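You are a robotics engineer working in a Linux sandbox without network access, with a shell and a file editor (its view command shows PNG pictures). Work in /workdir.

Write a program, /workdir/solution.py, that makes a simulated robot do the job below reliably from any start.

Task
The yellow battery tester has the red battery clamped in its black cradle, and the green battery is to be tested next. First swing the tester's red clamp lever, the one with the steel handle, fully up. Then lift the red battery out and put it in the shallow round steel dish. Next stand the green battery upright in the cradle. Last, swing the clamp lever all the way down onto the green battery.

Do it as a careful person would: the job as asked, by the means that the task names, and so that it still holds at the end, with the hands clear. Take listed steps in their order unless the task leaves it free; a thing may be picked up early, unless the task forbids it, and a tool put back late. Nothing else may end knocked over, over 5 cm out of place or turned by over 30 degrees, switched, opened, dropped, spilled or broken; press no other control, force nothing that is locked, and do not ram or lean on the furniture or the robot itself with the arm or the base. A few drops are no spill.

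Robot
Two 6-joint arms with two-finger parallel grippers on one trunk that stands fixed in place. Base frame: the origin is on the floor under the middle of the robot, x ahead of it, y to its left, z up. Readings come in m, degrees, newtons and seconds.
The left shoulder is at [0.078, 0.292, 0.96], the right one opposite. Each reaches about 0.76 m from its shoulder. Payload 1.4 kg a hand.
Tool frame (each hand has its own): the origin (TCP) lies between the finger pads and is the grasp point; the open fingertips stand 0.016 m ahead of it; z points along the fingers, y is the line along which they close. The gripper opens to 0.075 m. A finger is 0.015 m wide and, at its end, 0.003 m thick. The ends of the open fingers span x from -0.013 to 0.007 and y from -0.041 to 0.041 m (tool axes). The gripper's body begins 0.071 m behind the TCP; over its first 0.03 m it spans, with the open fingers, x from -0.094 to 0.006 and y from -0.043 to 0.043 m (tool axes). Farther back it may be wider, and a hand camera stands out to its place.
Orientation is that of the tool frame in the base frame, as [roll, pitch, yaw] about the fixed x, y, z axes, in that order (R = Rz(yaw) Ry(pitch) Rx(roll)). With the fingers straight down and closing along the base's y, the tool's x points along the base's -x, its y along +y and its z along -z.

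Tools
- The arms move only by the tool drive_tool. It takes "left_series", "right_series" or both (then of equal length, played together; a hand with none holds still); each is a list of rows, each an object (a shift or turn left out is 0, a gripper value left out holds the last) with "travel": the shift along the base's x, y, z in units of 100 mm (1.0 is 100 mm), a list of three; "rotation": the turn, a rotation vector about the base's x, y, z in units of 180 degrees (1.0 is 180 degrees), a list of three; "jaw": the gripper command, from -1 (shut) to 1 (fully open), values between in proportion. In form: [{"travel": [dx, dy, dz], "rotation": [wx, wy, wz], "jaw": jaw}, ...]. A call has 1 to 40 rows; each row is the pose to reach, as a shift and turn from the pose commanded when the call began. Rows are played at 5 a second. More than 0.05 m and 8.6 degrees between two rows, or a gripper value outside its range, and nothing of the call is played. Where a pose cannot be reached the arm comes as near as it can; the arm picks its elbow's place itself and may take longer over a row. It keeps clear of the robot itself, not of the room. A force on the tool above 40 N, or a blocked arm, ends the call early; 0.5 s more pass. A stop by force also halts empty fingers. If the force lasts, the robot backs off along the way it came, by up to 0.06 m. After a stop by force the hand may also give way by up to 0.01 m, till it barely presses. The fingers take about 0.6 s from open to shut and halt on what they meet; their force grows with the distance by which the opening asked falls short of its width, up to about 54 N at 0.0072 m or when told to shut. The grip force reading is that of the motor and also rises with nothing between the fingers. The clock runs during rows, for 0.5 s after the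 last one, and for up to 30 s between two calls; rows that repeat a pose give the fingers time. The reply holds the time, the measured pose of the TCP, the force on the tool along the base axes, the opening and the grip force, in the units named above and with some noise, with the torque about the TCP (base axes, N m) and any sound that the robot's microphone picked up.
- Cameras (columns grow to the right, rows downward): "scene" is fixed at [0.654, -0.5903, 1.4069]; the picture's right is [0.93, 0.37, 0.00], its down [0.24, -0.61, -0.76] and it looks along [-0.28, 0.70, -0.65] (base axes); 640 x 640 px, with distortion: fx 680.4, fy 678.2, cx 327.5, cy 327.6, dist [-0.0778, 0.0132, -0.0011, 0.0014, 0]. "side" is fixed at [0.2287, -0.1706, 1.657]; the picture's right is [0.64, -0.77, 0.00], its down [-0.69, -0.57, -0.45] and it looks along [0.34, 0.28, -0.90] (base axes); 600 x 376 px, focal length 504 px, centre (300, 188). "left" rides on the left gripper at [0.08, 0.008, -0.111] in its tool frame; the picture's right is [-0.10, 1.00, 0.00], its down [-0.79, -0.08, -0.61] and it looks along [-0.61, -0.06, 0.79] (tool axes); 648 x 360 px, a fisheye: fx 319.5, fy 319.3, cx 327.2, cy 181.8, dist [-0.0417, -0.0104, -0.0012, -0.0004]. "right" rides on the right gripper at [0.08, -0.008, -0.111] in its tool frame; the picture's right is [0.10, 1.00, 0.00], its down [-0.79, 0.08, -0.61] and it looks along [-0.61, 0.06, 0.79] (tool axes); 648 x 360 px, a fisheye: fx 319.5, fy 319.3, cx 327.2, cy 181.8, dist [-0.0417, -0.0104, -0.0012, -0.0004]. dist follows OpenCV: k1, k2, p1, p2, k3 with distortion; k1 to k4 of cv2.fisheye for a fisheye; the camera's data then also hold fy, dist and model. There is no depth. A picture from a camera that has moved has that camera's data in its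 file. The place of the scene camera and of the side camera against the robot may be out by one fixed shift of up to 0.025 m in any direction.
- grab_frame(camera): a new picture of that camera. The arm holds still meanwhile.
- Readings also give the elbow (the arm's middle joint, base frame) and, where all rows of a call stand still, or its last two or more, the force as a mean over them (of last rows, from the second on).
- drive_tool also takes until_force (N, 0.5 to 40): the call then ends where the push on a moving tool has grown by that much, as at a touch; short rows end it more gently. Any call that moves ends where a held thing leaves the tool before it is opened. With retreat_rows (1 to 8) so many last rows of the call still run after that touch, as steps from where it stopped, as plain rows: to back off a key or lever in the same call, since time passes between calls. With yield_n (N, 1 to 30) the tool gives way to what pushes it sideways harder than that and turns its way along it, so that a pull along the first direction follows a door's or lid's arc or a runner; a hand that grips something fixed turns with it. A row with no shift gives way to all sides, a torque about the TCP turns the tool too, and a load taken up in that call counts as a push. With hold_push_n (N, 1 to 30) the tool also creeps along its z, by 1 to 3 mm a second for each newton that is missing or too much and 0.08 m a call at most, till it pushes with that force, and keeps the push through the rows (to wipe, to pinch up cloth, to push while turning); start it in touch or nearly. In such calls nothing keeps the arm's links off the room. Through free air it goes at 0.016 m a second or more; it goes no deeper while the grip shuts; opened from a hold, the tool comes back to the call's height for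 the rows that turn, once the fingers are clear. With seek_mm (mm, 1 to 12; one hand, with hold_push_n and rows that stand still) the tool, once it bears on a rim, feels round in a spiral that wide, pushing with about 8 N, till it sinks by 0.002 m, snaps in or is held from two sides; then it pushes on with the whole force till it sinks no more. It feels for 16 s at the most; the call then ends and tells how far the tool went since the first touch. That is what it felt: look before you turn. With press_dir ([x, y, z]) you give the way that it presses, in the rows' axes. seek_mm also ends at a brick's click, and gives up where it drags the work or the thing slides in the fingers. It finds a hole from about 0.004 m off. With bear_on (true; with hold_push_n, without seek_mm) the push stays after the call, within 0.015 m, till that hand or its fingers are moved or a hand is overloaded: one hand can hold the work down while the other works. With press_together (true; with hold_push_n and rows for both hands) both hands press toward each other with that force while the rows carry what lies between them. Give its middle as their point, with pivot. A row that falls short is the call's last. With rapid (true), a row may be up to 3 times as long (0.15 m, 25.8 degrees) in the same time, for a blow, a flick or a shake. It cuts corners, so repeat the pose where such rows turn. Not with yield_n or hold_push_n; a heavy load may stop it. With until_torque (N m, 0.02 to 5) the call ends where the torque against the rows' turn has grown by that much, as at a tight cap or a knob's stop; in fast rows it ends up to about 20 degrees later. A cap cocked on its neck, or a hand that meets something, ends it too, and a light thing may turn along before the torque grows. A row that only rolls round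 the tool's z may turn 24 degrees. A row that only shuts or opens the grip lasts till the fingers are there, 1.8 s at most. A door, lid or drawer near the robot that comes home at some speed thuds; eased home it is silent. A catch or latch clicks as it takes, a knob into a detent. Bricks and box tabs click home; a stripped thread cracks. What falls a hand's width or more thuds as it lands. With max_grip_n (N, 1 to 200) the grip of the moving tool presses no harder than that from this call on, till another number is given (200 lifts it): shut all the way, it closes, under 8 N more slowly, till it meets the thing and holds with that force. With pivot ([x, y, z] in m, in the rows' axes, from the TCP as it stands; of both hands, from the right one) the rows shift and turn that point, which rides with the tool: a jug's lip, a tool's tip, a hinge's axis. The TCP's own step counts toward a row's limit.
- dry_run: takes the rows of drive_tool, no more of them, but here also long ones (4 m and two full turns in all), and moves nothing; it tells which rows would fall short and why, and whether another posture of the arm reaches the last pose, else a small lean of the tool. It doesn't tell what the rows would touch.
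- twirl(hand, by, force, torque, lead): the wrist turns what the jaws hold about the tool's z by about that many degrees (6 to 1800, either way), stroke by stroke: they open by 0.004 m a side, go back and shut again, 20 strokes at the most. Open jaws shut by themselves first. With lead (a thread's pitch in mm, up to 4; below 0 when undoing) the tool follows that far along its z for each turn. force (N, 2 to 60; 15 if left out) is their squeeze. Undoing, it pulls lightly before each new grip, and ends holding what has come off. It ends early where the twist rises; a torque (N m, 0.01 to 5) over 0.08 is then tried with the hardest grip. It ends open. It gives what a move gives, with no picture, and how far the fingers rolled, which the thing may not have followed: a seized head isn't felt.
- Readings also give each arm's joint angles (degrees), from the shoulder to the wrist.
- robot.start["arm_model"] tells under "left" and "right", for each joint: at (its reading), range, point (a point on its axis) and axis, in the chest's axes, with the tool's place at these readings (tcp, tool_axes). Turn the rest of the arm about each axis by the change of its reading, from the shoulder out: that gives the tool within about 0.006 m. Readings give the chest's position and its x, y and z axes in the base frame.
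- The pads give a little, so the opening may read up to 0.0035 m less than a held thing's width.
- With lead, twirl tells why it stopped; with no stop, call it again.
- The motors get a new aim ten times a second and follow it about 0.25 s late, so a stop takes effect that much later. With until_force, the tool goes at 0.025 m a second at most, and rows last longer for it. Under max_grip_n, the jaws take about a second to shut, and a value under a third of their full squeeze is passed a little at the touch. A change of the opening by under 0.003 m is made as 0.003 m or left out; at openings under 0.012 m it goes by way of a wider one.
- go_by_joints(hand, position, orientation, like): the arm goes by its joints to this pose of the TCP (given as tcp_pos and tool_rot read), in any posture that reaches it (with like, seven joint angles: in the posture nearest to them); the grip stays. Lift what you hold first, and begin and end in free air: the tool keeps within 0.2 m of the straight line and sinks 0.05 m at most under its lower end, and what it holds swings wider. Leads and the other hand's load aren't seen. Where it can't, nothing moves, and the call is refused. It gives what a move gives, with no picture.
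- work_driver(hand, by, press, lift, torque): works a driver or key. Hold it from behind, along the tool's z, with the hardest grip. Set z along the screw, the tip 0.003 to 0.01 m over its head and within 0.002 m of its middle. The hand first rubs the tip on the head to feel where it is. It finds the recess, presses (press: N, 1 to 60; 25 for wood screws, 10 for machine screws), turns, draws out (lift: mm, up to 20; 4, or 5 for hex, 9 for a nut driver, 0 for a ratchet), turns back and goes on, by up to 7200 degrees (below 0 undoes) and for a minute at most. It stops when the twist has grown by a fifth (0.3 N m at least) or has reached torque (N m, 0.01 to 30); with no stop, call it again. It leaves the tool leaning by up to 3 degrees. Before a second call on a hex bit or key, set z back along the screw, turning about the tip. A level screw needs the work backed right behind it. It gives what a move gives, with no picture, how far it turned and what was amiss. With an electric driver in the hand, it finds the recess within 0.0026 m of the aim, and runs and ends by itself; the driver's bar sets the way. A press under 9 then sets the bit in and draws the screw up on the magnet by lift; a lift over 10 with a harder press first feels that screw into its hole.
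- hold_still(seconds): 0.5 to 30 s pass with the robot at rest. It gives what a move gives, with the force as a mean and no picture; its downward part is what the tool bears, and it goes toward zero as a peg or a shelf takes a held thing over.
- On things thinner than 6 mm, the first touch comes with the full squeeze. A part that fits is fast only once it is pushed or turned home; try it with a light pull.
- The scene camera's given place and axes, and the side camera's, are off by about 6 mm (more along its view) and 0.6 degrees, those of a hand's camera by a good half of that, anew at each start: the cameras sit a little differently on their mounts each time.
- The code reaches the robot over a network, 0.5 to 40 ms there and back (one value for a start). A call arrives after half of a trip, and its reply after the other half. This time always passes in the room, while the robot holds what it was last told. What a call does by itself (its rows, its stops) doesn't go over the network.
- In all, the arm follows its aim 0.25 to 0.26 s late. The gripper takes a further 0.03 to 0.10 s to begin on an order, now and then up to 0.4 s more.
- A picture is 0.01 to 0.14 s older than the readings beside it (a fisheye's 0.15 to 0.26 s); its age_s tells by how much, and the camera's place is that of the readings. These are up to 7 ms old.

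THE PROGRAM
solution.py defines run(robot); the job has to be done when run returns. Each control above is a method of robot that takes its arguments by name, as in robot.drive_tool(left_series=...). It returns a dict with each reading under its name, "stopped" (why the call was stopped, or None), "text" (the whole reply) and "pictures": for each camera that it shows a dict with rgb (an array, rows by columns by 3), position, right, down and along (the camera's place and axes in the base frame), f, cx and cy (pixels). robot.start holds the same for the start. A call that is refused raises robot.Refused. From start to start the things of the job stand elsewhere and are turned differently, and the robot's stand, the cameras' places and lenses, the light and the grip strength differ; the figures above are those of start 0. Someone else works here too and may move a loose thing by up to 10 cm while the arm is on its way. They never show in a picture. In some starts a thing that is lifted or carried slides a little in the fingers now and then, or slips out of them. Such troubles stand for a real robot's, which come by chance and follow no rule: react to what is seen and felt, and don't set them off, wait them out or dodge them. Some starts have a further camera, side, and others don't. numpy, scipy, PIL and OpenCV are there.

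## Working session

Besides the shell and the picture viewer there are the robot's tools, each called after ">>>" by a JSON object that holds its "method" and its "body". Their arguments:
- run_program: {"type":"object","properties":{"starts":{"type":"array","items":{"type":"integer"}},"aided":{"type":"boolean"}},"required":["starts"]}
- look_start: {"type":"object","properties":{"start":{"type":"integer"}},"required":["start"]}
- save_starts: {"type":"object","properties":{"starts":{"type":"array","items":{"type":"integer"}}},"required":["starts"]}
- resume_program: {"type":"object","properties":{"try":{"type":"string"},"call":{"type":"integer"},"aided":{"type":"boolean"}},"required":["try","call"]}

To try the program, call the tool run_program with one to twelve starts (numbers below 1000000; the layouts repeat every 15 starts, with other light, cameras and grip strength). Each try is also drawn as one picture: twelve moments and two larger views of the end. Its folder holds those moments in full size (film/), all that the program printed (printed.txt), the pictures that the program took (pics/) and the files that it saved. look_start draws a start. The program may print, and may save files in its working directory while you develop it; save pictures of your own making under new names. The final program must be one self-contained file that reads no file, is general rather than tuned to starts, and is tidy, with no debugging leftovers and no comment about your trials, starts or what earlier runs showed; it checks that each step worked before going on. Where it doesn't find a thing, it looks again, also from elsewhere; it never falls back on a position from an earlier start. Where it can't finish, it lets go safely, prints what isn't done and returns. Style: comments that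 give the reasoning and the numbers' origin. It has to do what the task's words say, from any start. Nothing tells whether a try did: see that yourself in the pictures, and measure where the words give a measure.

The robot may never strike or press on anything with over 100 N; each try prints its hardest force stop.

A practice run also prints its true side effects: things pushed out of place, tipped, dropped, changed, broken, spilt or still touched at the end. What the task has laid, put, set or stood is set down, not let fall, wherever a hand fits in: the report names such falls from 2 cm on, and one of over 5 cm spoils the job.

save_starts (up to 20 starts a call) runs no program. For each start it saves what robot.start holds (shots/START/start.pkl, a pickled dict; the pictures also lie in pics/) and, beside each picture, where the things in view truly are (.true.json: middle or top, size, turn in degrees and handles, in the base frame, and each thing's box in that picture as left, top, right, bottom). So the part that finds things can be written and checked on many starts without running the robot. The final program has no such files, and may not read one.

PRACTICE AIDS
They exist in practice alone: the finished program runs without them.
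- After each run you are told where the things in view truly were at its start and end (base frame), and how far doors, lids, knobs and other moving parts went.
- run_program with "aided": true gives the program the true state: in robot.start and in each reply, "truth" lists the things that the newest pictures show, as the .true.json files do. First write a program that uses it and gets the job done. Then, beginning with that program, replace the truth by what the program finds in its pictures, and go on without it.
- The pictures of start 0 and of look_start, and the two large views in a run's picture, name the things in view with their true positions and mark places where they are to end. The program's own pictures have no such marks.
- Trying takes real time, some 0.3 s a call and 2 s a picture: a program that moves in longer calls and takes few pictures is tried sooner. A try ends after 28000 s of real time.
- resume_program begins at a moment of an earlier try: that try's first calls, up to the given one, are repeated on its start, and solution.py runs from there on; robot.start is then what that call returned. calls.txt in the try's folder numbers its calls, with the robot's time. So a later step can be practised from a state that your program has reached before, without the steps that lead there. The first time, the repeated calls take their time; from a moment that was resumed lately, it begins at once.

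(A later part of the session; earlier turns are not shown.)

```bash
cd /workdir && cat parts/70_job.py
```

```text
# ---------------------------------------------------------------- the job

# Each hand waits beside the bench's near edge, out of the other's way and of the cameras' sight.
HOME = {"left": pose((0.25, 0.42, 1.03), aim(15, 20)), "right": pose((0.25, -0.42, 1.03), aim(15, -20))}
# Places (x, |y|, z, tilt, yaw) from which a hand's camera overlooks the bench.
LOOKOUTS = [(0.36, 0.2, 1.02, 15, -15), (0.5, 0.3, 1.02, 15, -45), (0.27, 0.1, 1.05, -10, 0)]

FINGERTIP = np.array([0.006, 0.0, 0.0165])  # the shut fingers' lowest corner when they lean
# Free yellow top to hold the tester down by: between cradle and test button, or beyond the button.
HOLD_SPOTS = np.array([[-0.018, -0.049, 0.0222], [0.007, -0.107, 0.0222]])
BUTTON_AND_CRADLE = np.vstack([solid.cloud for solid in TESTER if solid.corners[:, 2].max() > 0.03])
HOLD_FORCE = 13.0  # N; with the tester's own 4.5 N that outweighs 1.4 N m at the hinge
# Grips on the lever: its point, the point between the pads that takes it, and the width there.
Grip = namedtuple("Grip", "lever tool width")
PLATE = Grip((-0.043, 0.0, 0.001), (-0.002, 0.0, 0.007), 0.0172)  # the red plate's end, by its sides
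HANDLE = Grip((-0.044, 0.0, 0.022), (-0.003, 0.0, 0.003), 0.007)  # the handle's near leg, by its sides
BOTH_LEGS = Grip((-0.029, 0.0, 0.017), (0.0, 0.0, 0.0), 0.04)  # the handle's length, from the left
LEVER_SHUT = 1.2  # degrees, lying on a battery's nub
LEVER_CATCH = 8.0  # the catch acts below this angle
PRESS_DOWN = np.array([0.25, 0.0, -1.0])  # leaning toward the post, against the closing torque's tipping
STEEPEST = 78  # degrees from straight down at which the hand's camera still hangs 4 cm over the bench
MOST_TORQUE = 1.5  # N m; the stiffest catch, 25 N at the handle, takes 1.05


class Job:
    def __init__(self, robot):
        self.robot = robot
        self.hands = self.left, self.right = Hand(robot, "left"), Hand(robot, "right")
        self.left.other, self.right.other = self.right, self.left
        self.bench = Bench(self.hands)
        self.catch = 0.0  # the torque last used on a stiff catch
        self.cameras = {name: None for name in ("scene", "side") if name in robot.start["pictures"]}
        for hand in self.hands:
            hand.see(robot.start["pictures"][hand.side])

    # ------------------------------------------------------------ looking

    def fixed_view(self, name):
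        view = View(self.robot.grab_frame(camera=name)["pictures"][name], name)
        view.blockers = [(gripper(hand.opening) + HAND_BODY, hand.pose) for hand in self.hands]
        if self.cameras[name] is not None:
            view.T = self.cameras[name]
        return view

    def hand_view(self, hand):
        view = hand.see()
        view.blockers.append((gripper(hand.other.opening) + HAND_BODY, hand.other.pose))
        return view

    def sight(self, hand, needed=True, close=False):
        """Corrects a hand's pose by where its camera sees the tester; returns the corrected view.

        close: from near the lever the yellow body is out of sight, so what stands on it counts too.
        """
        bench, view = self.bench, self.hand_view(hand)
        parts = ["lever", *filter(bench.seated, bench.cells)] if close else []
        model = TESTER + [solid for solids, T in bench.things(*{"tester", *bench.cells} - {*parts}) if close
                          for solid in placed(solids, inv(bench.tester) @ T)]
        slack = [0.01] * 3 + [3] * 3 if hand.located else [0.025] * 3 + [4] * 3
        T, share, count = view.locate(model, bench.tester, slack, bench.things("tester", *parts),
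                                      80 if close or not hand.located else 40)
        # A hand's error changes slowly; a bigger jump means that the tester has been moved.
        if share < 0.5 or count < 40 or apart(T[:3, 3], bench.tester[:3, 3]) > (0.03 if hand.located else 0.06):
            if needed:
                raise Trouble(f"the {hand.side} camera doesn't see the tester where it was")
            return view
        fix = bench.tester @ inv(T)
        hand.correct(fix @ hand.pose)
        view.T, view.blockers[0] = fix @ view.T, (view.blockers[0][0], hand.pose)
        return view

    def all_views(self):
        """The fixed cameras first, then the hands' cameras from one lookout after another."""
        for name in self.cameras:
            yield self.fixed_view(name)
        for x, y, z, tilt, yaw in LOOKOUTS:
            for hand, side in ((self.left, 1), (self.right, -1)):
                if not hand.carrying and not (hand.other.carrying and hand.other.position[1] * side > -0.1):
                    self.travel(hand, pose((x, side * y, z), aim(tilt, side * yaw)), WIDEST)
                    view = self.hand_view(hand) if self.bench.tester is None else self.sight(hand, needed=False)
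                    self.park(hand)
                    yield view

    def survey(self):
        """Finds everything anew; later views are taken only while something is missing or doubtful."""
        bench, taken, more = self.bench, [], self.all_views()

        def search(finder, *args, sure=0.0):
            best = None
            for i in range(len(self.cameras) + 2 * len(LOOKOUTS)):
                taken.extend(islice(more, i + 1 - len(taken)) if i >= len(taken) else [])
                found = finder(taken[i], *args) if i < len(taken) else None
                best = max(filter(None, (best, found)), key=lambda find: find[1], default=None)
                if best and best[1] > sure - 0.04 * i:
                    break
            return best and best[0]

        tester = search(self.spot_tester)
        if tester is None:
            raise Trouble("the tester isn't to be seen")
        bench.move_tester(tester)
        if any(T is None for T in self.cameras.values()):
            taken.extend(islice(more, max(0, len(self.cameras) - len(taken))))
            for view in taken:
                self.register(view)
        angle = search(self.spot_lever)
        if angle is None:
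            raise Trouble("the lever isn't to be seen")
        bench.angle = angle
        for paint in bench.cells:
            if all(hand.carrying != paint for hand in self.hands):
                bench.cells[paint] = search(self.spot_cell, paint, sure=0.7)
        bench.dish = search(self.spot_dish, sure=0.58)

    def spot_tester(self, view):
        bench = self.bench
        if view.fisheye:
            slack = [0.03, 0.03, 0.012, 3, 3, 20]
        elif self.cameras[view.camera] is None:
            slack = [0.03, 0.03, 0.02, 0.7, 0.7, 20]
        else:
            slack = [0.03, 0.03, 0.001, 0.2, 0.2, 20]
        found = None
        if bench.tester is not None:
            T, share, count = view.locate(TESTER, bench.tester, slack, bench.things("tester"), 20)
            found = (T, count) if share > 0.8 and count > 50 else None
        seated = "red" if bench.tester is None else next(filter(bench.seated, bench.cells), None)
        found = found or find_tester(view, bench.angle, seated, slack)
        if found and self.cameras.get(view.camera) is None:
            view.T = upright(found[0]) @ inv(found[0]) @ view.T
        return found and (upright(found[0]), found[1])

    def register(self, view):
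        """A fixed camera's stated place is out by up to 3 cm: the tester, once found, gives the true one."""
        bench = self.bench
        if view.camera in self.cameras and self.cameras[view.camera] is None:
            T, share, count = view.locate(TESTER, bench.tester, [0.03] * 3 + [0.7] * 3, bench.things("tester"))
            if share > 0.7 and count > 40:
                view.T = self.cameras[view.camera] = bench.tester @ inv(T) @ view.T

    def spot_lever(self, view):
        return find_lever(view, self.bench.tester, self.bench.things("lever"))

    def spot_cell(self, view, paint):
        """Looks for a battery in the cradle, and else anywhere; where it was before counts for more."""
        bench, others = self.bench, self.bench.things(paint)
        found = fit_cell(view, paint, seat(bench.tester), others, 0.002, 1.0, 4)
        if found and apart(found[0][:3, 3], bench.tester[:3, 3]) < 0.007:
            return found[0], found[1] + 0.2
        candidates = [(T, merit + 0.06 * (lean(T) < 20)) for T, merit in find_cells(view, paint, others)]
        found = bench.cells[paint] is not None and fit_cell(view, paint, bench.cells[paint], others, 0.004, 2.0, 6)
        if found:  # a wrong guess of standing or lying isn't to outlast a better sight, though
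            candidates.append((found[0], found[1] + 0.03 + 0.06 * (lean(found[0]) < 20)))
        found = max(candidates, key=lambda fit: fit[1], default=None)
        return found and (bench.grounded(view, found[0]), found[1])

    def spot_dish(self, view):
        """Other edges on the bench score up to 0.48 as a ring; less will do where the dish was before."""
        place, score = find_dish(view, self.bench.things())
        if place is not None and self.bench.dish is not None and apart(place, self.bench.dish) < 0.01:
            score += 0.15
        return (place, score) if score > 0.5 else None

    # ------------------------------------------------------------ getting about

    def ease(self, hand, T, obstacles, opening, rise=0.0):
        """From 0 to 1: how freely a hand gets to a pose, from behind and from above; below 0 it doesn't."""
        poses = [T, backed(T, 0.025), backed(T, 0.05), shifted(T, rise * UP)]
        spare = hand.spare(poses).min() / 8
        if spare < 0:
            return spare
        return min(spare, 1, (clearance(hand_solids(opening), poses, obstacles, BENCH - 0.008) - 0.003) / 0.009)

    def easiest(self, hand, poses, obstacles, opening, also=lambda T: T):
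        """The first of these poses that the hand gets to freely, and to `also` of it; else the best, or None."""
        best = (0.0, None)
        for T in poses:
            ease = min(self.ease(hand, P, obstacles, opening) for P in (T, also(T)))
            if ease > best[0] + 0.05:
                best = (ease, T)
            if ease > 0.95:
                break
        return best[1]

    def ways(self, hand, target):
        """Lists of waypoints to a pose, from the low and short ones to the high ones."""
        start = hand.pose

        def raised(T, height, slant=0.0):
            rise = max(BENCH + height - T[2, 3], 0)
            return shifted(T, rise * (UP - slant * T[:3, 2] * (1, 1, 0)))

        if hand.carrying:
            half = spin(gap(start, target)[1] / 2) @ start[:3, :3]
            front = apply(self.bench.tester, [(-0.07, -0.04, 0), (-0.1, -0.08, 0), (-0.07, 0.04, 0)])
            for height in (max(start[2, 3], target[2, 3]) - BENCH, 0.13, 0.2):
                up, over = raised(start, height), raised(target, height)
                yield [up, over, target]
                for via in front:
                    yield [up, pose((*via[:2], up[2, 3]), half), over, target]
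            return
        if apart(start[:3, 3], target[:3, 3]) < 0.13:
            yield [target]
        # Over longer ways an empty hand stays above the tallest tools about, which aren't modelled.
        for height in (0.16, 0.22):
            for slant in (0.5, 0.0, 1.2):
                up, over = raised(start, height, slant), raised(target, height, slant)
                yield [up, over, target]
                yield [up, *hand.sweep(up, over), target]

    def travel(self, hand, target, opening=None):
        """Takes a hand to a pose by the first way that it reaches and that clears the known things."""
        bench, start = self.bench, hand.pose
        solids = hand_solids(max(hand.opening, opening or 0))
        if hand.carrying:
            solids = solids + [Solid("plain", apply(hand.cell, CELL[hand.carrying][0].corners[::3]))]
        obstacles = bench.obstacles(hand)
        room = min(0.012, clearance(solids, [start, target], obstacles) - 0.002)
        options = [(way, between(start, way, 0.012)) for way in self.ways(hand, target)]
        if hand.carrying:  # should it slip, it mustn't land on the test button
            button = apply(bench.tester, BUTTON)
            options.sort(key=lambda option: min(apart(T[:3, 3], button) for T in option[1]) < 0.04)
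        for way, poses in options:
            spare = hand.spare([start] + poses)
            if spare[1:].min() > min(spare[0], spare[-1], 1) - 1 and clearance(solids, poses, obstacles) > room:
                return hand.go(*way, within=0.008, step=0.015 if hand.carrying else 0.03, opening=opening)
        raise Trouble(f"the {hand.side} hand finds no clear way")

    def back_off(self, hand, distance, rise=0.0):
        """Draws a hand back along its fingers; where the arm can't, more toward its shoulder."""
        start = shifted(hand.pose, rise * UP)
        inward = unit((hand.arm.points[0] - hand.position) * (1, 1, 0))
        ends = [shifted(backed(start, distance * (1 - share / 2)), distance * share * inward) for share in (0, 0.5, 1)]
        hand.move(start, ends[np.minimum(hand.spare(ends), 0).argmax()], step=0.01)

    def park(self, hand):
        if np.linalg.norm(hand.position - HOME[hand.side][:3, 3]) > 0.04:
            self.travel(hand, HOME[hand.side])

    def withdraw(self):
        """Lets go of whatever isn't being carried and gets both hands clear of the things."""
        for hand in self.hands:
            if hand.gripping and not hand.carrying:
                hand.release()
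            if hand.position[2] < BENCH + 0.16 and self.bench.tester is not None:
                near = clearance(hand_solids(hand.opening), [hand.pose], self.bench.obstacles(hand)) < 0.015
                hand.relax()
                if near:
                    self.back_off(hand, *((0.0, 0.03) if hand.carrying else (0.04, 0.012)))
        for hand in self.hands:
            if not hand.carrying:
                self.park(hand)

    # ------------------------------------------------------------ the lever

    def hold_tester(self, left_poses):
        """The tester is lighter than its catch is stiff, so the right hand's fingertips press it down."""
        hand, bench = self.right, self.bench
        obstacles = np.vstack([bench.obstacles(hand, "tester"), apply(bench.tester, BUTTON_AND_CRADLE)]
                              + [apply(T, solid.cloud) for T in left_poses for solid in hand_solids(0.064)])
        touch = self.easiest(hand, [with_point(bench.tester[:3, :3] @ aim(tilt, yaw), FINGERTIP, spot)
                                    for spot in apply(bench.tester, HOLD_SPOTS)
                                    for tilt in (45, 52, 38) for yaw in (50, 35, 65, 20, 80, 5)],
                             obstacles, 0.0, lambda T: shifted(T, 0.03 * UP))
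        if touch is None:
            raise Trouble("the right hand has no room to hold the tester")
        if not hand.located:
            self.travel(hand, shifted(backed(touch, 0.11), 0.05 * UP), WIDEST)
            self.sight(hand)
< truncated lines 272-282 >
...till holds it.
        hand.move(shifted(hand.pose, min(spot[2] - tip[2], 0) * UP),
                  push=HOLD_FORCE * (0.18 * unit(touch[:3, 2] * (1, 1, 0)) - UP))

    def face_lever(self, side=False):
        """Brings the left hand before or beside the lever, and measures the angle unless it shows edge on."""
        hand, bench = self.left, self.bench
        place, yaw = ((-0.03, 0.075, 0.165), -58) if side else ((-0.075, 0, 0.155), 0)
        lookout = self.easiest(hand, [bench.tester @ pose(place, aim(tilt, yaw)) for tilt in (38, 45, 52, 28, 60)],
                               bench.obstacles(hand), WIDEST)
        if lookout is None:
            raise Trouble("the left hand has no room to look at the lever")
        if not hand.located:
            self.travel(hand, shifted(backed(lookout, 0.03), 0.01 * UP), WIDEST)
            self.sight(hand)
        self.travel(hand, lookout, WIDEST)
        bench.angle = (self.spot_lever(self.sight(hand)) or [bench.angle])[0]

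    def on_lever(self, grip, tilt, yaw=0):
        bench = self.bench
        return with_point(bench.tester[:3, :3] @ aim(tilt, yaw), grip.tool,
                          apply(lever_pose(bench.tester, bench.angle), grip.lever))

    def about_hinge(self, T, degrees):
        return lever_pose(self.bench.tester, degrees) @ inv(lever_pose(self.bench.tester, 0)) @ T

    def take_lever(self, grip, target):
        hand = self.left
        self.travel(hand, backed(target, 0.04), grip.width + 0.024)
        self.sight(hand, needed=False, close=True)
        hand.go(backed(target, 0.022), step=0.008, within=0.003)
        self.sight(hand, close=True)
        hand.go(target, step=0.005)
        if abs(hand.grip() - grip.width) > 0.0045:
            raise Trouble(f"the fingers shut to {hand.opening * 1000:.0f} mm, which isn't the lever's width")

    def leave_lever(self, turned):
        hand, bench = self.left, self.bench
        bench.angle = np.clip(bench.angle + turned, LEVER_SHUT, LEVER_UP)
        hand.release()
        self.back_off(hand, 0.04)

    def stroke(self, grip, to):
        """Turns the lever toward an angle as far as one grip allows.

        The hand holds hard and turns with the lever: a torque doesn't drag the tester as a push would.
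        """
        hand, obstacles = self.left, self.bench.obstacles(self.left, "lever")
        whole = to - self.bench.angle
        best = (0.0, None, 0.0)
        for tilt in range(STEEPEST, 0, -6):
            target = self.on_lever(grip, tilt)
            ease = self.ease(hand, target, obstacles, grip.width + 0.024)
            for by in np.linspace(0, whole, int(abs(whole) / 6) + 2)[1:]:
                if ease < 0.3 or not 0 < tilt - by <= STEEPEST:
                    break
                ease = min(ease, self.ease(hand, self.about_hinge(target, by), obstacles, grip.width + 0.026))
                if ease >= 0.3 and abs(by) + 5 * ease > best[0]:
                    best = (abs(by) + 5 * ease, target, by)
        _, target, by = best
        if target is None:
            raise Trouble("the left hand has no room to turn the lever")
        self.take_lever(grip, target)
        start = hand.pose
        while abs(by) > 6 and hand.spare([self.about_hinge(start, by)])[0] < 0:  # a close look may cost reach
            by -= 3 * np.sign(by)
        free = max(by, min(0, LEVER_CATCH - self.bench.angle))
        hand.move(*[self.about_hinge(start, a) for a in np.linspace(0, free, int(abs(free) / 3) + 2)], touching=True)
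        if by < free:  # into the catch, with as much force as the wrist can spare
            hand.move(self.about_hinge(start, by), touching=True, push=self.bench.tester[:3, :3] @ PRESS_DOWN * 7)
        self.leave_lever(by)

    def work_catch(self, way):
        """Turns the lever out of its catch (+1) or into it (-1), holding the handle by both its legs.

        A pinch slips at a third of a N m, so it serves only where this grip has no room. The torque grows
        in small steps, each counted from where the hand is, so nothing is wound up when the catch gives.
        """
        hand, bench = self.left, self.bench
        for grip, yaws in ((BOTH_LEGS, (-84, -76, -68)), (HANDLE, (0,))):
            target = self.easiest(hand, [self.on_lever(grip, tilt, yaw)
                                         for yaw in yaws for tilt in (62, 70, 54, 78, 84, 46)],
                                  bench.obstacles(hand, "lever"), grip.width + 0.026,
                                  lambda T: self.about_hinge(T, 18 if way > 0 else -10))
            if target is not None:
                break
        else:
            raise Trouble("the left hand has no room to grip the handle")
        self.face_lever(side=grip is BOTH_LEGS)
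        if way > 0:
            self.hold_tester([target, backed(target, 0.04), self.about_hinge(target, 18)])
        self.take_lever(grip, target)
        start, (axis, handle) = hand.pose, apply(pose(rotation=bench.tester[:3, :3]), [(0, 1, 0), grip.lever])
        # For each N m at the hinge a force at the handle: on the way down 10 N keep the tester from
        # tipping, on the way up 2 N spare the wrist. The rest is torque.
        force = bench.tester[:3, :3] @ (2 * UP if way > 0 else 10 * PRESS_DOWN)
        torque = (way - np.cross(handle, force) @ axis) * axis
        # Shutting takes about what opening took; each further try gets more.
        most = MOST_TORQUE if way > 0 else min(self.catch + 0.3, MOST_TORQUE)
        for self.catch in np.arange(0.2, most + 0.05, 0.1):
            hand.move(self.about_hinge(hand.pose, 0.5 * way), touching=True,
                      push=self.catch * force, torque=self.catch * torque)
            turned = np.degrees(gap(start, hand.pose)[1] @ axis)
            if turned > LEVER_CATCH + 5:  # more than the pads alone give, at 6 degrees for each N m
                break
        self.leave_lever(turned)

    def raise_lever(self):
        bench = self.bench
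        if bench.angle < LEVER_CATCH + 2:
            return self.work_catch(+1)
        self.face_lever()
        for _ in range(5):
            if LEVER_CATCH < bench.angle < LEVER_UP - 3:
                self.stroke(HANDLE if bench.angle < 25 else PLATE, LEVER_UP + 2)
                self.face_lever()

    def lower_lever(self):
        bench = self.bench
        if bench.angle < LEVER_CATCH + 3:
            return self.work_catch(-1)
        for _ in range(6):
            if bench.angle > LEVER_CATCH + 3:
                self.face_lever()
                self.stroke(*((PLATE, 25) if bench.angle > 45 else (HANDLE, LEVER_SHUT - 3)))

    # ------------------------------------------------------------ the batteries

    def goal(self, paint):
        return self.bench.dish + DISH_FLOOR * UP if paint == "red" else apply(self.bench.tester, CRADLE_FLOOR * UP)

    def headings(self, hand, place):
        """Yaws for a hand at a place, the most natural first."""
        natural = bearing(place - hand.arm.points[0])
        return [natural + turned for turned in (0, 15, -15, 30, -30, 45, -45)]

    def best_rest(self, hand, cell, place, standing, obstacles):
        """The easiest pose at which to set down a battery held so: (ease, pose)."""
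        best = (-np.inf, None)
        for yaw in self.headings(hand, place):
            T = rest_pose(cell, place, yaw, standing)
            ease = self.ease(hand, T, obstacles, 0.06, 0.025)
            if ease > best[0] + 0.05:
                best = (ease, T)
            if ease > 0.95:
                break
        return best

    def choose_grip(self, paint):
        """The hand, tilt and yaw with which a standing battery is best taken and brought to its goal."""
        T, best = self.bench.cells[paint], (0.0, None)
        for tilt in (45, 50, 38, 54, 30, 20):
            for hand in sorted(self.hands, key=lambda hand: apart(hand.arm.points[0], T[:3, 3])):
                held, obstacles = inv(grip_pose(T, tilt, 0)) @ T, self.bench.obstacles(hand, paint)
                there = self.best_rest(hand, held, self.goal(paint), True, obstacles)[0]
                for yaw in self.headings(hand, T[:3, 3]):
                    if there > best[0] + 0.05:
                        ease = min(there, self.ease(hand, grip_pose(T, tilt, yaw), obstacles, 0.065, 0.03))
                        if ease > best[0] + 0.05:
                            best = (ease, (hand, tilt, yaw))
        if best[1] is None:
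            raise Trouble(f"no hand can bring the {paint} battery to its place")
        return best[1]

    def track_cell(self, hand, paint, shift):
        """Sees from close by where a loose battery is."""
        bench = self.bench
        view = self.sight(hand, needed=bench.seated(paint))
        found = fit_cell(view, paint, bench.cells[paint], bench.things(paint), shift)
        if not found or np.linalg.norm(gap(found[0], bench.cells[paint])[0]) > 3 * shift:
            raise Trouble(f"the {paint} battery isn't where it was")
        bench.cells[paint] = found[0]

    def check_grip(self, hand, at_tester=False):
        """Sees how the battery sits in the jaws, since it may slide."""
        paint, view = hand.carrying, self.sight(hand, at_tester)
        found = fit_cell(view, paint, hand.pose @ hand.cell, self.bench.things(paint), 0.005, 5.0)
        if found:
            hand.cell = inv(hand.pose) @ found[0]
        return view

    def pick(self, paint):
        bench = self.bench
        hand, tilt, yaw = self.choose_grip(paint)

        def target():
            return grip_pose(bench.cells[paint], tilt, yaw)

        self.travel(hand, backed(target(), 0.06), WIDEST)
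        self.track_cell(hand, paint, 0.012)
        hand.go(backed(target(), 0.03), within=0.003, opening=0.065)
        self.track_cell(hand, paint, 0.005)
        hand.go(target(), step=0.008)
        self.track_cell(hand, paint, 0.004)
        hand.go(target(), step=0.004, within=0.003)
        if not 1.6 * CELL_RADIUS < hand.grip() < 2.3 * CELL_RADIUS:
            raise Trouble(f"the fingers shut to {hand.opening * 1000:.0f} mm, which isn't a battery's width")
        hand.cell, hand.carrying = inv(hand.pose) @ bench.cells[paint], paint
        hand.cell[1, 3] = 0  # the jaws centre it
        lifted = shifted(hand.pose, 0.026 * UP)
        hand.move(hand.pose, push=CELL_WEIGHT * UP)
        hand.go(lifted, step=0.005, within=0.004)
        self.check_grip(hand)
        return hand

    def lower(self, hand, rest, beyond):
        """Lowers the battery in small steps till it is borne; returns how far above `rest` that was.

        The force reading is too coarse for this, but the soft arm simply stays behind its command:
        10 mm of that is about the battery's weight.
        """
        short = 0.0
        while short < 0.01 and hand.position[2] > rest[2, 3] - beyond:
            height = hand.position[2] - 0.004
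            hand.move(shifted(rest, (height - rest[2, 3]) * UP), step=0.004, touching=True)
            missed = hand.position[2] - height
            short = short + missed if missed > 0.0025 else 0.0
        return hand.position[2] - rest[2, 3]

    def let_stand(self, hand):
        paint = hand.carrying
        self.bench.cells[paint] = self.bench.cell(paint)
        hand.release()
        self.back_off(hand, 0.05)

    def plan_rest(self, hand):
        ease, rest = self.best_rest(hand, hand.cell, self.goal(hand.carrying), True, self.bench.obstacles(hand))
        if ease < 0:
            raise Trouble(f"the {hand.side} hand can't reach the {hand.carrying} battery's place")
        return rest

    def dish_moved(self):
        before = self.bench.dish
        found = next(filter(None, (self.spot_dish(self.fixed_view(name)) for name in self.cameras)), None)
        if not found:
            raise Trouble("the dish isn't to be seen")
        self.bench.dish = found[0]
        return apart(before, found[0]) > 0.008

    def put_in_dish(self, hand):
        for _ in range(3):
            self.travel(hand, shifted(self.plan_rest(hand), (DISH_HEIGHT + 0.012) * UP))
            self.check_grip(hand)
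            if not self.dish_moved():
                break
        rest = self.plan_rest(hand)
        hand.go(shifted(rest, 0.015 * UP), step=0.008, within=0.005)
        self.lower(hand, rest, 0.015)
        self.let_stand(hand)

    def put_in_cradle(self, hand):
        bench, hover = self.bench, CRADLE_RIM - CRADLE_FLOOR + 0.008
        rest = self.plan_rest(hand)
        yaw = bearing(rest[:3, 1]) - 90
        self.travel(hand, shifted(rest, (hover + 0.01) * UP))
        for _ in range(4):
            self.check_grip(hand, True)
            rest = rest_pose(hand.cell, self.goal("green"), yaw, True)
            foot = apply(bench.cell("green"), -CELL_LENGTH / 2 * UP)
            if apart(foot, self.goal("green")) < 0.002 and hand.position[2] < rest[2, 3] + hover + 0.004:
                break
            hand.go(shifted(rest, hover * UP), step=0.004, within=0.002)
        if self.lower(hand, rest, 0.008) > 0.007:
            raise Trouble("the green battery stopped on the cradle's rim")
        self.let_stand(hand)

    def bring(self, paint):
        bench = self.bench
        if bench.cell(paint) is None or (paint == "red" and bench.dish is None):
            raise Trouble(f"the {paint} battery or its place isn't to be seen")
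        hand = next((hand for hand in self.hands if hand.carrying == paint), None) or self.pick(paint)
        (self.put_in_dish if paint == "red" else self.put_in_cradle)(hand)

    # ------------------------------------------------------------ the whole

    def to_do(self):
        """The steps that the last survey shows to be left, in their order."""
        bench, steps = self.bench, []
        if not bench.seated("green") and bench.angle < LEVER_UP - 5:
            steps.append(("swing the lever up", self.raise_lever))
        if not bench.in_dish("red"):
            steps.append(("put the red battery in the dish", lambda: self.bring("red")))
        if not bench.seated("green"):
            steps.append(("stand the green battery in the cradle", lambda: self.bring("green")))
        if not bench.seated("green") or bench.angle > LEVER_SHUT + 2.5:
            steps.append(("swing the lever down", self.lower_lever))
        return steps

    def work(self):
        for _ in range(10):
            try:
                self.withdraw()
                self.survey()
                steps = self.to_do()
                if not steps:
                    print("Done.")
                    return
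                print("Step:", steps[0][0])
                steps[0][1]()
            except (Trouble, self.robot.Refused) as trouble:
                print("Trouble:", trouble)


def grip_pose(cell, tilt, yaw):
    """A standing battery is held 13 mm above its middle: it hangs steady, and the fingertips clear the cradle."""
    return pose(cell[:3, 3] + 0.013 * UP, aim(tilt, yaw))


def run(robot):
    Job(robot).work()
```

```bash
cd /workdir && sed -n 258,290p parts/70_job.py; cat parts/95_dev.py; cat lv.sh; cat build.sh; sh build.sh; wc solution.py
```

```text
    def hold_tester(self, left_poses):
        """The tester is lighter than its catch is stiff, so the right hand's fingertips press it down."""
        hand, bench = self.right, self.bench
        obstacles = np.vstack([bench.obstacles(hand, "tester"), apply(bench.tester, BUTTON_AND_CRADLE)]
                              + [apply(T, solid.cloud) for T in left_poses for solid in hand_solids(0.064)])
        touch = self.easiest(hand, [with_point(bench.tester[:3, :3] @ aim(tilt, yaw), FINGERTIP, spot)
                                    for spot in apply(bench.tester, HOLD_SPOTS)
                                    for tilt in (45, 52, 38) for yaw in (50, 35, 65, 20, 80, 5)],
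                             obstacles, 0.0, lambda T: shifted(T, 0.03 * UP))
        if touch is None:
            raise Trouble("the right hand has no room to hold the tester")
        if not hand.located:
            self.travel(hand, shifted(backed(touch, 0.11), 0.05 * UP), WIDEST)
            self.sight(hand)
        self.travel(hand, shifted(backed(touch, 0.06), 0.03 * UP), WIDEST)
        self.sight(hand)
        hand.go(shifted(backed(touch, 0.02), 0.02 * UP), opening=0.0, within=0.004)
        self.sight(hand)
        hand.go(shifted(touch, 0.008 * UP), step=0.008, within=0.003)
        self.sight(hand)
        hand.move(shifted(touch, -0.002 * UP), step=0.004, touching=True)
        spot, tip = apply(touch, FINGERTIP), apply(hand.pose, FINGERTIP)
        if apart(tip, spot) > 0.007 or abs(tip[2] - spot[2]) > 0.007:
            raise Trouble("the fingertips didn't come to rest on the tester")
        # Leaning the push a little along the fingers spares the weak wrist, and friction still holds it.
        hand.move(shifted(hand.pose, min(spot[2] - tip[2], 0) * UP),
                  push=HOLD_FORCE * (0.18 * unit(touch[:3, 2] * (1, 1, 0)) - UP))

    def face_lever(self, side=False):
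        """Brings the left hand before or beside the lever, and measures the angle unless it shows edge on."""
        hand, bench = self.left, self.bench
        place, yaw = ((-0.03, 0.075, 0.165), -58) if side else ((-0.075, 0, 0.155), 0)
        lookout = self.easiest(hand, [bench.tester @ pose(place, aim(tilt, yaw)) for tilt in (38, 45, 52, 28, 60)],


# ---- DEV ONLY
import pickle, time, traceback
np.set_printoptions(suppress=True, precision=1, linewidth=200)
LOG = []
def log(*a):
    LOG.append(' '.join(str(x) for x in a))
class Spy:
    def __init__(s, r): s.r = r; s.start = r.start; s.Refused = r.Refused; s.n = 0; s.truth = {}; s.t = 0; s.keep(r.start); s.calls = []
    def keep(s, o):
        for t in o.get('truth', []) or []:
            s.truth[t['name'] + str(t.get('id', ''))] = t
        s.last = o.get('truth', []) or []
    def __getattr__(s, n):
        def f(**k):
            o = getattr(s.r, n)(**k); s.n += 1; s.keep(o); s.t = o.get('time', s.t)
            if n != 'grab_frame':
                s.calls.append((s.n, k, {a: b for a, b in o.items() if a not in ('pictures', 'truth')}))
                for l in o['text'].split('\n'):
                    if l.strip() and not l.startswith(('left_', 'right_', 'chest', 'time', 'left joints', 'right joints', 'stops so far')): log('      !', l[:160])
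            return o
        return f
def tstr(r):
    out = cells = ''
    for t in r.last:
        if t['name'] == 'battery tester contact arm': out += ' LEV %s' % t.get('now')
        if t['name'] == 'battery tester': out += ' TES %s %s t%s' % (t['centre'], t.get('yaw'), t.get('tilt'))
        if t['name'] == 'torch battery': cells += ' B%s t%s' % (t['centre'], t.get('tilt'))
        if t['name'] == 'battery tester test button' and abs(t['now']) > .0002: out += ' BUTTON %s' % t['now']
    return out + cells
def mm(v): return (1000 * np.asarray(v)).round(1)
def wrapm(cls, name, after=None, before=None):
    f = getattr(cls, name)
    def g(self, *a, **k):
        if before: before(self, *a, **k)
        r = f(self, *a, **k)
        if after: after(self, r, *a, **k)
        return r
    setattr(cls, name, g)
JOB = [None]
def rel(p):
    t = JOB[0].bench.tester
    return mm(apply(inv(t), p)) if t is not None else mm(p)
def a_move(h, r, *w, **k):
    d, rot = gap(h.pose, w[-1])
    log('   %d t%.0f %s move' % (h.robot.n, h.robot.t, h.side[0]), rel(h.position), 'err', mm(-d), np.degrees(-rot).round(1), 'F', h.value('ft_force').round(), 'My %.2f' % h.value('ft_torque')[1], 'op %.1f' % (1000 * h.opening), 'str', np.degrees(h.strain).round(1) if h.strain.any() else '')
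wrapm(Hand, 'move', a_move)
wrapm(Hand, 'grip', lambda h, r, *a: log('   %d grip %.1f F %s' % (h.robot.n, 1000 * r, h.value('grip_force'))))
_loc = View.locate
def loc(v, solids, guess, *a, **k):
    r = _loc(v, solids, guess, *a, **k)
    if VERB[0]:
        d, w = gap(guess, r[0])
        log('     %d %s loc %s' % (JOB[0].robot.n, v.camera, 'tester' if solids[0] is TESTER[0] else solids[0].paint), 'sh %.2f n %d' % r[1:], 'd', mm(d), np.degrees(w).round(1), tstr(JOB[0].robot) if solids[0] is TESTER[0] else '')
    VIEWS.append((JOB[0].robot.n, v.camera, v.T.copy(), 'tester' if solids[0] is TESTER[0] else solids[0].paint, r[0], guess))
    return r
VERB = [True]; VIEWS = []
View.locate = loc
_fc = find_cells
def find_cells(view, paint, others):
    VERB[0] = False; r = _fc(view, paint, others); VERB[0] = True
    log('     find_cells', view.camera, paint, [(rel(T[:3, 3]), round(T[2, 2], 2), round(m, 2)) for T, m in r]); return r
_fd = find_dish
def find_dish(view, *a, **k):
    r = _fd(view, *a, **k); log('     %d dish' % JOB[0].robot.n, view.camera, r[0] is not None and rel(r[0]), '%.2f' % r[1]); return r
_fl = find_lever
def find_lever(view, *a):
    r = _fl(view, *a); log('     %d lever' % JOB[0].robot.n, view.camera, r and np.round(r, 2).tolist(), tstr(JOB[0].robot)); return r
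def a_survey(j, r):
    b = j.bench
    log('SURVEY %d tester' % j.robot.n, mm(b.tester[:3, 3]), '%.1f' % bearing(b.tester[:3, 0]), 'lev %.1f' % b.angle, {p: (None if b.cell(p) is None else (rel(b.cell(p)[:3, 3]), round(lean(b.cell(p))))) for p in b.cells}, 'dish', b.dish is not None and rel(b.dish), 'cpu %.0f' % time.process_time())
wrapm(Job, 'survey', a_survey)
for _n in ('hold_tester', 'face_lever', 'take_lever', 'leave_lever', 'work_catch', 'stroke', 'pick', 'lower', 'let_stand', 'put_in_dish', 'put_in_cradle', 'withdraw'):
    wrapm(Job, _n, before=lambda j, *a, _n=_n, **k: log(' >', _n, [x for x in a if isinstance(x, (int, float, str))]))
wrapm(Job, 'choose_grip', lambda j, r, *a: log(' grip chosen', r[0].side, r[1:]))
wrapm(Job, 'check_grip', lambda j, r, h, *a: log('     held', mm(h.cell[:3, 3]), 'axis', h.cell[:3, 2].round(3).tolist(), 'foot', rel(apply(h.pose @ h.cell, -CELL_LENGTH / 2 * UP)), 'lean %.1f' % lean(h.pose @ h.cell)))
_print = print
def print(*a):
    log('##', *a); _print(JOB[0].robot.n, *a)
def run(robot):
    robot = Spy(robot); job = JOB[0] = Job.__new__(Job)
    try:
        job.__init__(robot); job.work()
    except Exception:
        log(traceback.format_exc()); _print(traceback.format_exc())
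    open('log.txt', 'w').write('\n'.join(LOG) + '\n'); pickle.dump(VIEWS, open('views.pkl', 'wb'))
    pickle.dump(({a: b for a, b in robot.start.items() if a != 'pictures'}, robot.calls), open('calls.pkl', 'wb'))
# sh lv.sh RUN FROM TO : compact lever-phase log
python - "$@" <<'P'
import sys,re
run,a,b=sys.argv[1],int(sys.argv[2]),int(sys.argv[3]);n=0;last=''
for l in open(f'/workdir/runs/{run}/log.txt'):
    l=l.rstrip();m=re.match(r'\s*(?:SURVEY )?(\d+) ',l)
    if m:n=int(m.group(1))
    if not a<=n<=b: continue
    l=re.sub(r' B\[.*','',l); l=re.sub(r'\s+',' ',l)
    if 'lever right None' in l or 'face_lever' in l or 'leave_lever' in l: continue
    m=re.search(r' TES.*',l)
    if m:
        if m.group(0)==last: l=l[:m.start()]
        last=m.group(0)
    if ' move ' in l and len(sys.argv)<5:
        if 'op 74' in l or 'op 75' in l or 'op 35' in l or 'op 36' in l: continue
    print(l[:190])
P
cd /workdir; cat parts/[0-9]*.py > solution.py; python3 -c "import solution"
 1581 10052 81143 solution.py
```

>>> {"method": "run_program", "body": {"starts": [0,19,29,6], "aided": true}}

```text
start 0: the program ran to its end; ended at 552 s after 197 calls; force stops 0; side effects: none; picture: runs/017_start0/film.png
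truly, at the start (base frame, m): battery tester contact arm middle [0.609, 0.074, 0.884], turned to 1.2 degrees (shut 0.0, open 100.0); torch battery middle [0.6, 0.074, 0.837], turned -90.0 degrees; steel parts dish middle [0.511, -0.183, 0.793], turned -167.0 degrees; torch battery middle [0.601, 0.168, 0.81], turned -99.0 degrees; battery tester cradle top [0.6, 0.074, 0.807], turned -90.0 degrees; battery tester test button middle [0.587, -0.01, 0.811], slid to -0.0 (shut 0.0, open 0.005); battery tester middle [0.621, 0.03, 0.826], turned -90.0 degrees
truly, at the end (base frame, m): battery tester contact arm middle [0.609, 0.074, 0.884], turned to 1.2 degrees (shut 0.0, open 100.0); torch battery middle [0.6, 0.074, 0.837], turned -90.0 degrees; steel parts dish middle [0.511, -0.183, 0.793], turned -167.0 degrees; torch battery middle [0.601, 0.168, 0.81], turned -99.0 degrees; battery tester cradle top [0.6, 0.074, 0.807], turned -90.0 degrees; battery tester test button middle [0.588, -0.01, 0.811], slid to -0.0 (shut 0.0, open 0.005); battery tester middle [0.621, 0.03, 0.826], turned -90.0 degrees; new spark plug middle [0.71, 0.238, 0.829], turned -90.0 degrees; cylinder head middle [0.71, 0.283, 0.799], turned -90.0 degrees; dry ball bearing middle [0.65, -0.207, 0.787], turned -90.0 degrees; old spark plug middle [0.71, 0.328, 0.829], turned -90.0 degrees; combination spanner middle [0.61, 0.395, 0.783], turned -90.0 degrees; socket middle [0.73, 0.41, 0.797], turned -90.0 degrees; bearing packer lid middle [0.746, -0.312, 0.827], turned to -0.0 degrees (shut 0.0, open 100.0); brake disc middle [0.98, 0.19, 0.786], turned -90.0 degrees; bearing packer middle [0.77, -0.357, 0.809], turned -90.0 degrees
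truly, parts that move: battery tester contact arm turns from 0 (shut) to 100 (open) degrees: 1.2 at the start, 1.2 to 1.2 on the way, 1.2 at the end; battery tester test button slides from 0 (shut) to 5 (open) mm: -0 at the start, -0 to -0 on the way, -0 at the end; bearing packer lid turns from 0 (shut) to 100 (open) degrees: -0 at the start, -0 to -0 on the way, -0 at the end
4 Step: swing the lever up
18 Trouble: the right arm didn't finish a move (stopped in row 5 (right hand): the arm was blocked (hand on something outside); the commanded pose is now the measured one)
26 Step: swing the lever up
39 Trouble: the right arm didn't finish a move (stopped in row 5 (right hand): the arm was blocked (hand on something outside); the commanded pose is now the measured one)
47 Step: swing the lever up
59 Trouble: the right arm didn't finish a move (stopped in row 5 (right hand): the arm was blocked (hand on something outside); the commanded pose is now the measured one)
67 Step: swing the lever up
79 Trouble: the right arm didn't finish a move (stopped in row 5 (right hand): the arm was blocked (hand on something outside); the commanded pose is now the measured one)
87 Step: swing the lever up
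99 Trouble: the right arm didn't finish a move (stopped in row 5 (right hand): the arm was blocked (hand on something outside); the commanded pose is now the measured one)
106 Step: swing the lever up
119 Trouble: the right arm didn't finish a move (stopped in row 5 (right hand): the arm was blocked (hand on something outside); the commanded pose is now the measured one)
127 Step: swing the lever up
139 Trouble: the right arm didn't finish a move (stopped in row 5 (right hand): the arm was blocked (hand on something outside); the commanded pose is now the measured one)
146 Step: swing the lever up
159 Trouble: the right arm didn't finish a move (stopped in row 5 (right hand): the arm was blocked (hand on something outside); the commanded pose is now the measured one)
166 Step: swing the lever up
178 Trouble: the right arm didn't finish a move (stopped in row 5 (right hand): the arm was blocked (hand on something outside); the commanded pose is now the measured one)
185 Step: swing the lever up
197 Trouble: the right arm didn't finish a move (stopped in row 5 (right hand): the arm was blocked (hand on something outside); the commanded pose is now the measured one)

start 19: the program ran to its end; ended at 351 s after 159 calls; force stops 0; side effects: none; picture: runs/017_start19/film.png
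truly, at the start (base frame, m): battery tester contact arm middle [0.509, 0.154, 0.884], turned to 1.2 degrees (shut 0.0, open 100.0); torch battery middle [0.499, 0.154, 0.837], turned -90.0 degrees; steel parts dish middle [0.313, -0.014, 0.793], turned 157.0 degrees; torch battery middle [0.466, 0.301, 0.81], turned -177.0 degrees; battery tester cradle top [0.5, 0.154, 0.807], turned -90.0 degrees; bearing packer lever middle [0.648, -0.332, 0.876], turned to -0.0 degrees (shut 0.0, open 14.0); dry ball bearing middle [0.55, -0.127, 0.787], turned -90.0 degrees; bearing packer lid middle [0.646, -0.232, 0.827], turned to -0.0 degrees (shut 0.0, open 100.0); sanding block middle [0.54, -0.53, 0.797], turned -90.0 degrees; bearing packer middle [0.67, -0.277, 0.809], turned -90.0 degrees; combination spanner middle [0.51, 0.475, 0.783], turned -90.0 degrees; polishing pad middle [0.65, -0.53, 0.794]; new spark plug middle [0.61, 0.318, 0.829], turned -90.0 degrees; old spark plug middle [0.61, 0.408, 0.829], turned -90.0 degrees; battery tester test button middle [0.487, 0.07, 0.811], slid to -0.0 (shut 0.0, open 0.005); cylinder head middle [0.61, 0.363, 0.799], turned -90.0 degrees
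truly, at the end (base frame, m): battery tester contact arm middle [0.498, 0.163, 0.884], turned to 1.2 degrees (shut 0.0, open 100.0); torch battery middle [0.318, -0.018, 0.814], turned -142.0 degrees; steel parts dish middle [0.313, -0.014, 0.793], turned 157.0 degrees; torch battery middle [0.49, 0.162, 0.837], turned -166.0 degrees; battery tester cradle top [0.489, 0.163, 0.807], turned -92.0 degrees; combination spanner middle [0.51, 0.475, 0.783], turned -90.0 degrees; sanding block middle [0.54, -0.53, 0.797], turned -90.0 degrees; old spark plug middle [0.61, 0.408, 0.829], turned -90.0 degrees; new spark plug middle [0.61, 0.318, 0.829], turned -90.0 degrees; cylinder head middle [0.61, 0.363, 0.799], turned -90.0 degrees; bearing packer lever middle [0.648, -0.332, 0.876], turned to -0.0 degrees (shut 0.0, open 14.0); socket middle [0.63, 0.51, 0.797], turned -90.0 degrees; battery tester test button middle [0.474, 0.08, 0.811], slid to -0.0 (shut 0.0, open 0.005)
truly, parts that move: battery tester contact arm turns from 0 (shut) to 100 (open) degrees: 1.2 at the start, 1 to 100 on the way, 1.2 at the end; bearing packer lever turns from 0 (shut) to 14 (open) degrees: -0 at the start, -0 to -0 on the way, -0 at the end; bearing packer lid turns from 0 (shut) to 100 (open) degrees: -0 at the start, -0 to -0 on the way, -0 at the end; battery tester test button slides from 0 (shut) to 5 (open) mm: -0 at the start, -0 to -0 on the way, -0 at the end
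4 Step: swing the lever up
42 Step: swing the lever up
71 Step: put the red battery in the dish
99 Step: stand the green battery in the cradle
128 Step: swing the lever down
159 Done.

start 29: the program ran to its end; ended at 644 s after 301 calls; force stops 0; side effects: cell tester was pushed out of place; picture: runs/017_start29/film.png
truly, at the start (base frame, m): battery tester contact arm middle [0.609, 0.061, 0.884], turned to 1.2 degrees (shut 0.0, open 100.0); torch battery middle [0.599, 0.061, 0.837], turned -90.0 degrees; steel parts dish middle [0.51, -0.16, 0.793], turned -90.0 degrees; torch battery middle [0.6, 0.18, 0.81], turned -90.0 degrees; battery tester cradle top [0.599, 0.061, 0.807], turned -90.0 degrees; dry ball bearing middle [0.65, -0.22, 0.787], turned -90.0 degrees; battery tester test button middle [0.587, -0.023, 0.811], slid to -0.0 (shut 0.0, open 0.005); bearing packer lid middle [0.746, -0.325, 0.827], turned to -0.0 degrees (shut 0.0, open 100.0); bearing packer lever middle [0.748, -0.425, 0.876], turned to -0.0 degrees (shut 0.0, open 14.0); sanding block middle [0.64, -0.58, 0.797], turned -90.0 degrees; bearing packer middle [0.77, -0.37, 0.809], turned -90.0 degrees; battery tester middle [0.62, 0.017, 0.826], turned -90.0 degrees
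truly, at the end (base frame, m): battery tester contact arm middle [0.624, 0.069, 0.884], turned to 1.2 degrees (shut 0.0, open 100.0); torch battery middle [0.525, -0.154, 0.814], turned 179.0 degrees; steel parts dish middle [0.51, -0.16, 0.793], turned -90.0 degrees; torch battery middle [0.622, 0.076, 0.837], turned -92.0 degrees; battery tester cradle top [0.62, 0.077, 0.807], turned -153.0 degrees; combination spanner middle [0.61, 0.382, 0.783], turned -90.0 degrees
truly, parts that move: battery tester contact arm turns from 0 (shut) to 100 (open) degrees: 1.2 at the start, 1 to 100 on the way, 1.2 at the end; battery tester test button slides from 0 (shut) to 5 (open) mm: -0 at the start, -0 to -0 on the way, -0 at the end; bearing packer lid turns from 0 (shut) to 100 (open) degrees: -0 at the start, -0 to -0 on the way, -0 at the end; bearing packer lever turns from 0 (shut) to 14 (open) degrees: -0 at the start, -0 to -0 on the way, -0 at the end
4 Step: swing the lever up
50 Step: swing the lever up
93 Step: swing the lever up
137 Step: swing the lever up
182 Step: put the red battery in the dish
210 Step: stand the green battery in the cradle
247 Step: swing the lever down
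301 Done.

start 6: the program ran to its end; ended at 209 s after 87 calls; force stops 0; side effects: test cell is still touched; picture: runs/017_start6/film.png
truly, at the start (base frame, m): battery tester contact arm middle [0.459, 0.118, 0.884], turned to 1.1 degrees (shut 0.0, open 100.0); torch battery middle [0.449, 0.118, 0.837], turned -90.0 degrees; steel parts dish middle [0.287, -0.153, 0.793], turned 179.0 degrees; torch battery middle [0.376, 0.11, 0.81], turned 9.0 degrees; battery tester cradle top [0.45, 0.118, 0.807], turned -90.0 degrees; dry ball bearing middle [0.5, -0.163, 0.787], turned -90.0 degrees; bearing packer lid middle [0.596, -0.268, 0.827], turned to -0.0 degrees (shut 0.0, open 100.0); bearing packer lever middle [0.598, -0.368, 0.876], turned to -0.0 degrees (shut 0.0, open 14.0); bearing packer middle [0.62, -0.313, 0.809], turned -90.0 degrees; battery tester test button middle [0.437, 0.034, 0.811], slid to -0.0 (shut 0.0, open 0.005); battery tester middle [0.47, 0.074, 0.826], turned -90.0 degrees; sanding block middle [0.49, -0.58, 0.797], turned -90.0 degrees; new spark plug middle [0.56, 0.282, 0.829], turned -90.0 degrees; polishing pad middle [0.6, -0.58, 0.794]; cylinder head middle [0.56, 0.327, 0.799], turned -90.0 degrees; old spark plug middle [0.56, 0.372, 0.829], turned -90.0 degrees
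truly, at the end (base frame, m): battery tester contact arm middle [0.487, 0.127, 0.901], turned to 97.6 degrees (shut 0.0, open 100.0); torch battery middle [0.285, -0.158, 0.834], turned -66.0 degrees; steel parts dish middle [0.287, -0.153, 0.793], turned 179.0 degrees; torch battery middle [0.376, 0.11, 0.81], turned 9.0 degrees; battery tester cradle top [0.437, 0.121, 0.807], turned -83.0 degrees; dry ball bearing middle [0.5, -0.163, 0.787], turned -90.0 degrees; battery tester test button middle [0.436, 0.036, 0.811], slid to -0.0 (shut 0.0, open 0.005); battery tester middle [0.463, 0.08, 0.826], turned -83.0 degrees; bearing packer lid middle [0.596, -0.268, 0.827], turned to -0.0 degrees (shut 0.0, open 100.0); combination spanner middle [0.46, 0.439, 0.783], turned -90.0 degrees; bearing packer middle [0.62, -0.313, 0.809], turned -90.0 degrees; bearing packer lever middle [0.598, -0.368, 0.876], turned to -0.0 degrees (shut 0.0, open 14.0); old spark plug middle [0.56, 0.372, 0.829], turned -90.0 degrees; new spark plug middle [0.56, 0.282, 0.829], turned -90.0 degrees; cylinder head middle [0.56, 0.327, 0.799], turned -90.0 degrees; socket middle [0.58, 0.46, 0.797], turned -90.0 degrees
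truly, parts that move: battery tester contact arm turns from 0 (shut) to 100 (open) degrees: 1.1 at the start, 1.1 to 97.6 on the way, 97.6 at the end; bearing packer lid turns from 0 (shut) to 100 (open) degrees: -0 at the start, -0 to -0 on the way, -0 at the end; bearing packer lever turns from 0 (shut) to 14 (open) degrees: -0 at the start, -0 to -0 on the way, -0 at the end; battery tester test button slides from 0 (shut) to 5 (open) mm: -0 at the start, -0 to -0 on the way, -0 at the end
4 Step: swing the lever up
44 Step: swing the lever up
61 Step: put the red battery in the dish
80 Trouble: the right arm didn't finish a move (out of reach)
81 Trouble: the right arm didn't finish a move (out of reach)
82 Trouble: the right arm didn't finish a move (out of reach)
83 Trouble: the right arm didn't finish a move (out of reach)
84 Trouble: the right arm didn't finish a move (out of reach)
85 Trouble: the right arm didn't finish a move (out of reach)
86 Trouble: the right arm didn't finish a move (out of reach)
87 Trouble: the right arm didn't finish a move (out of reach)
```

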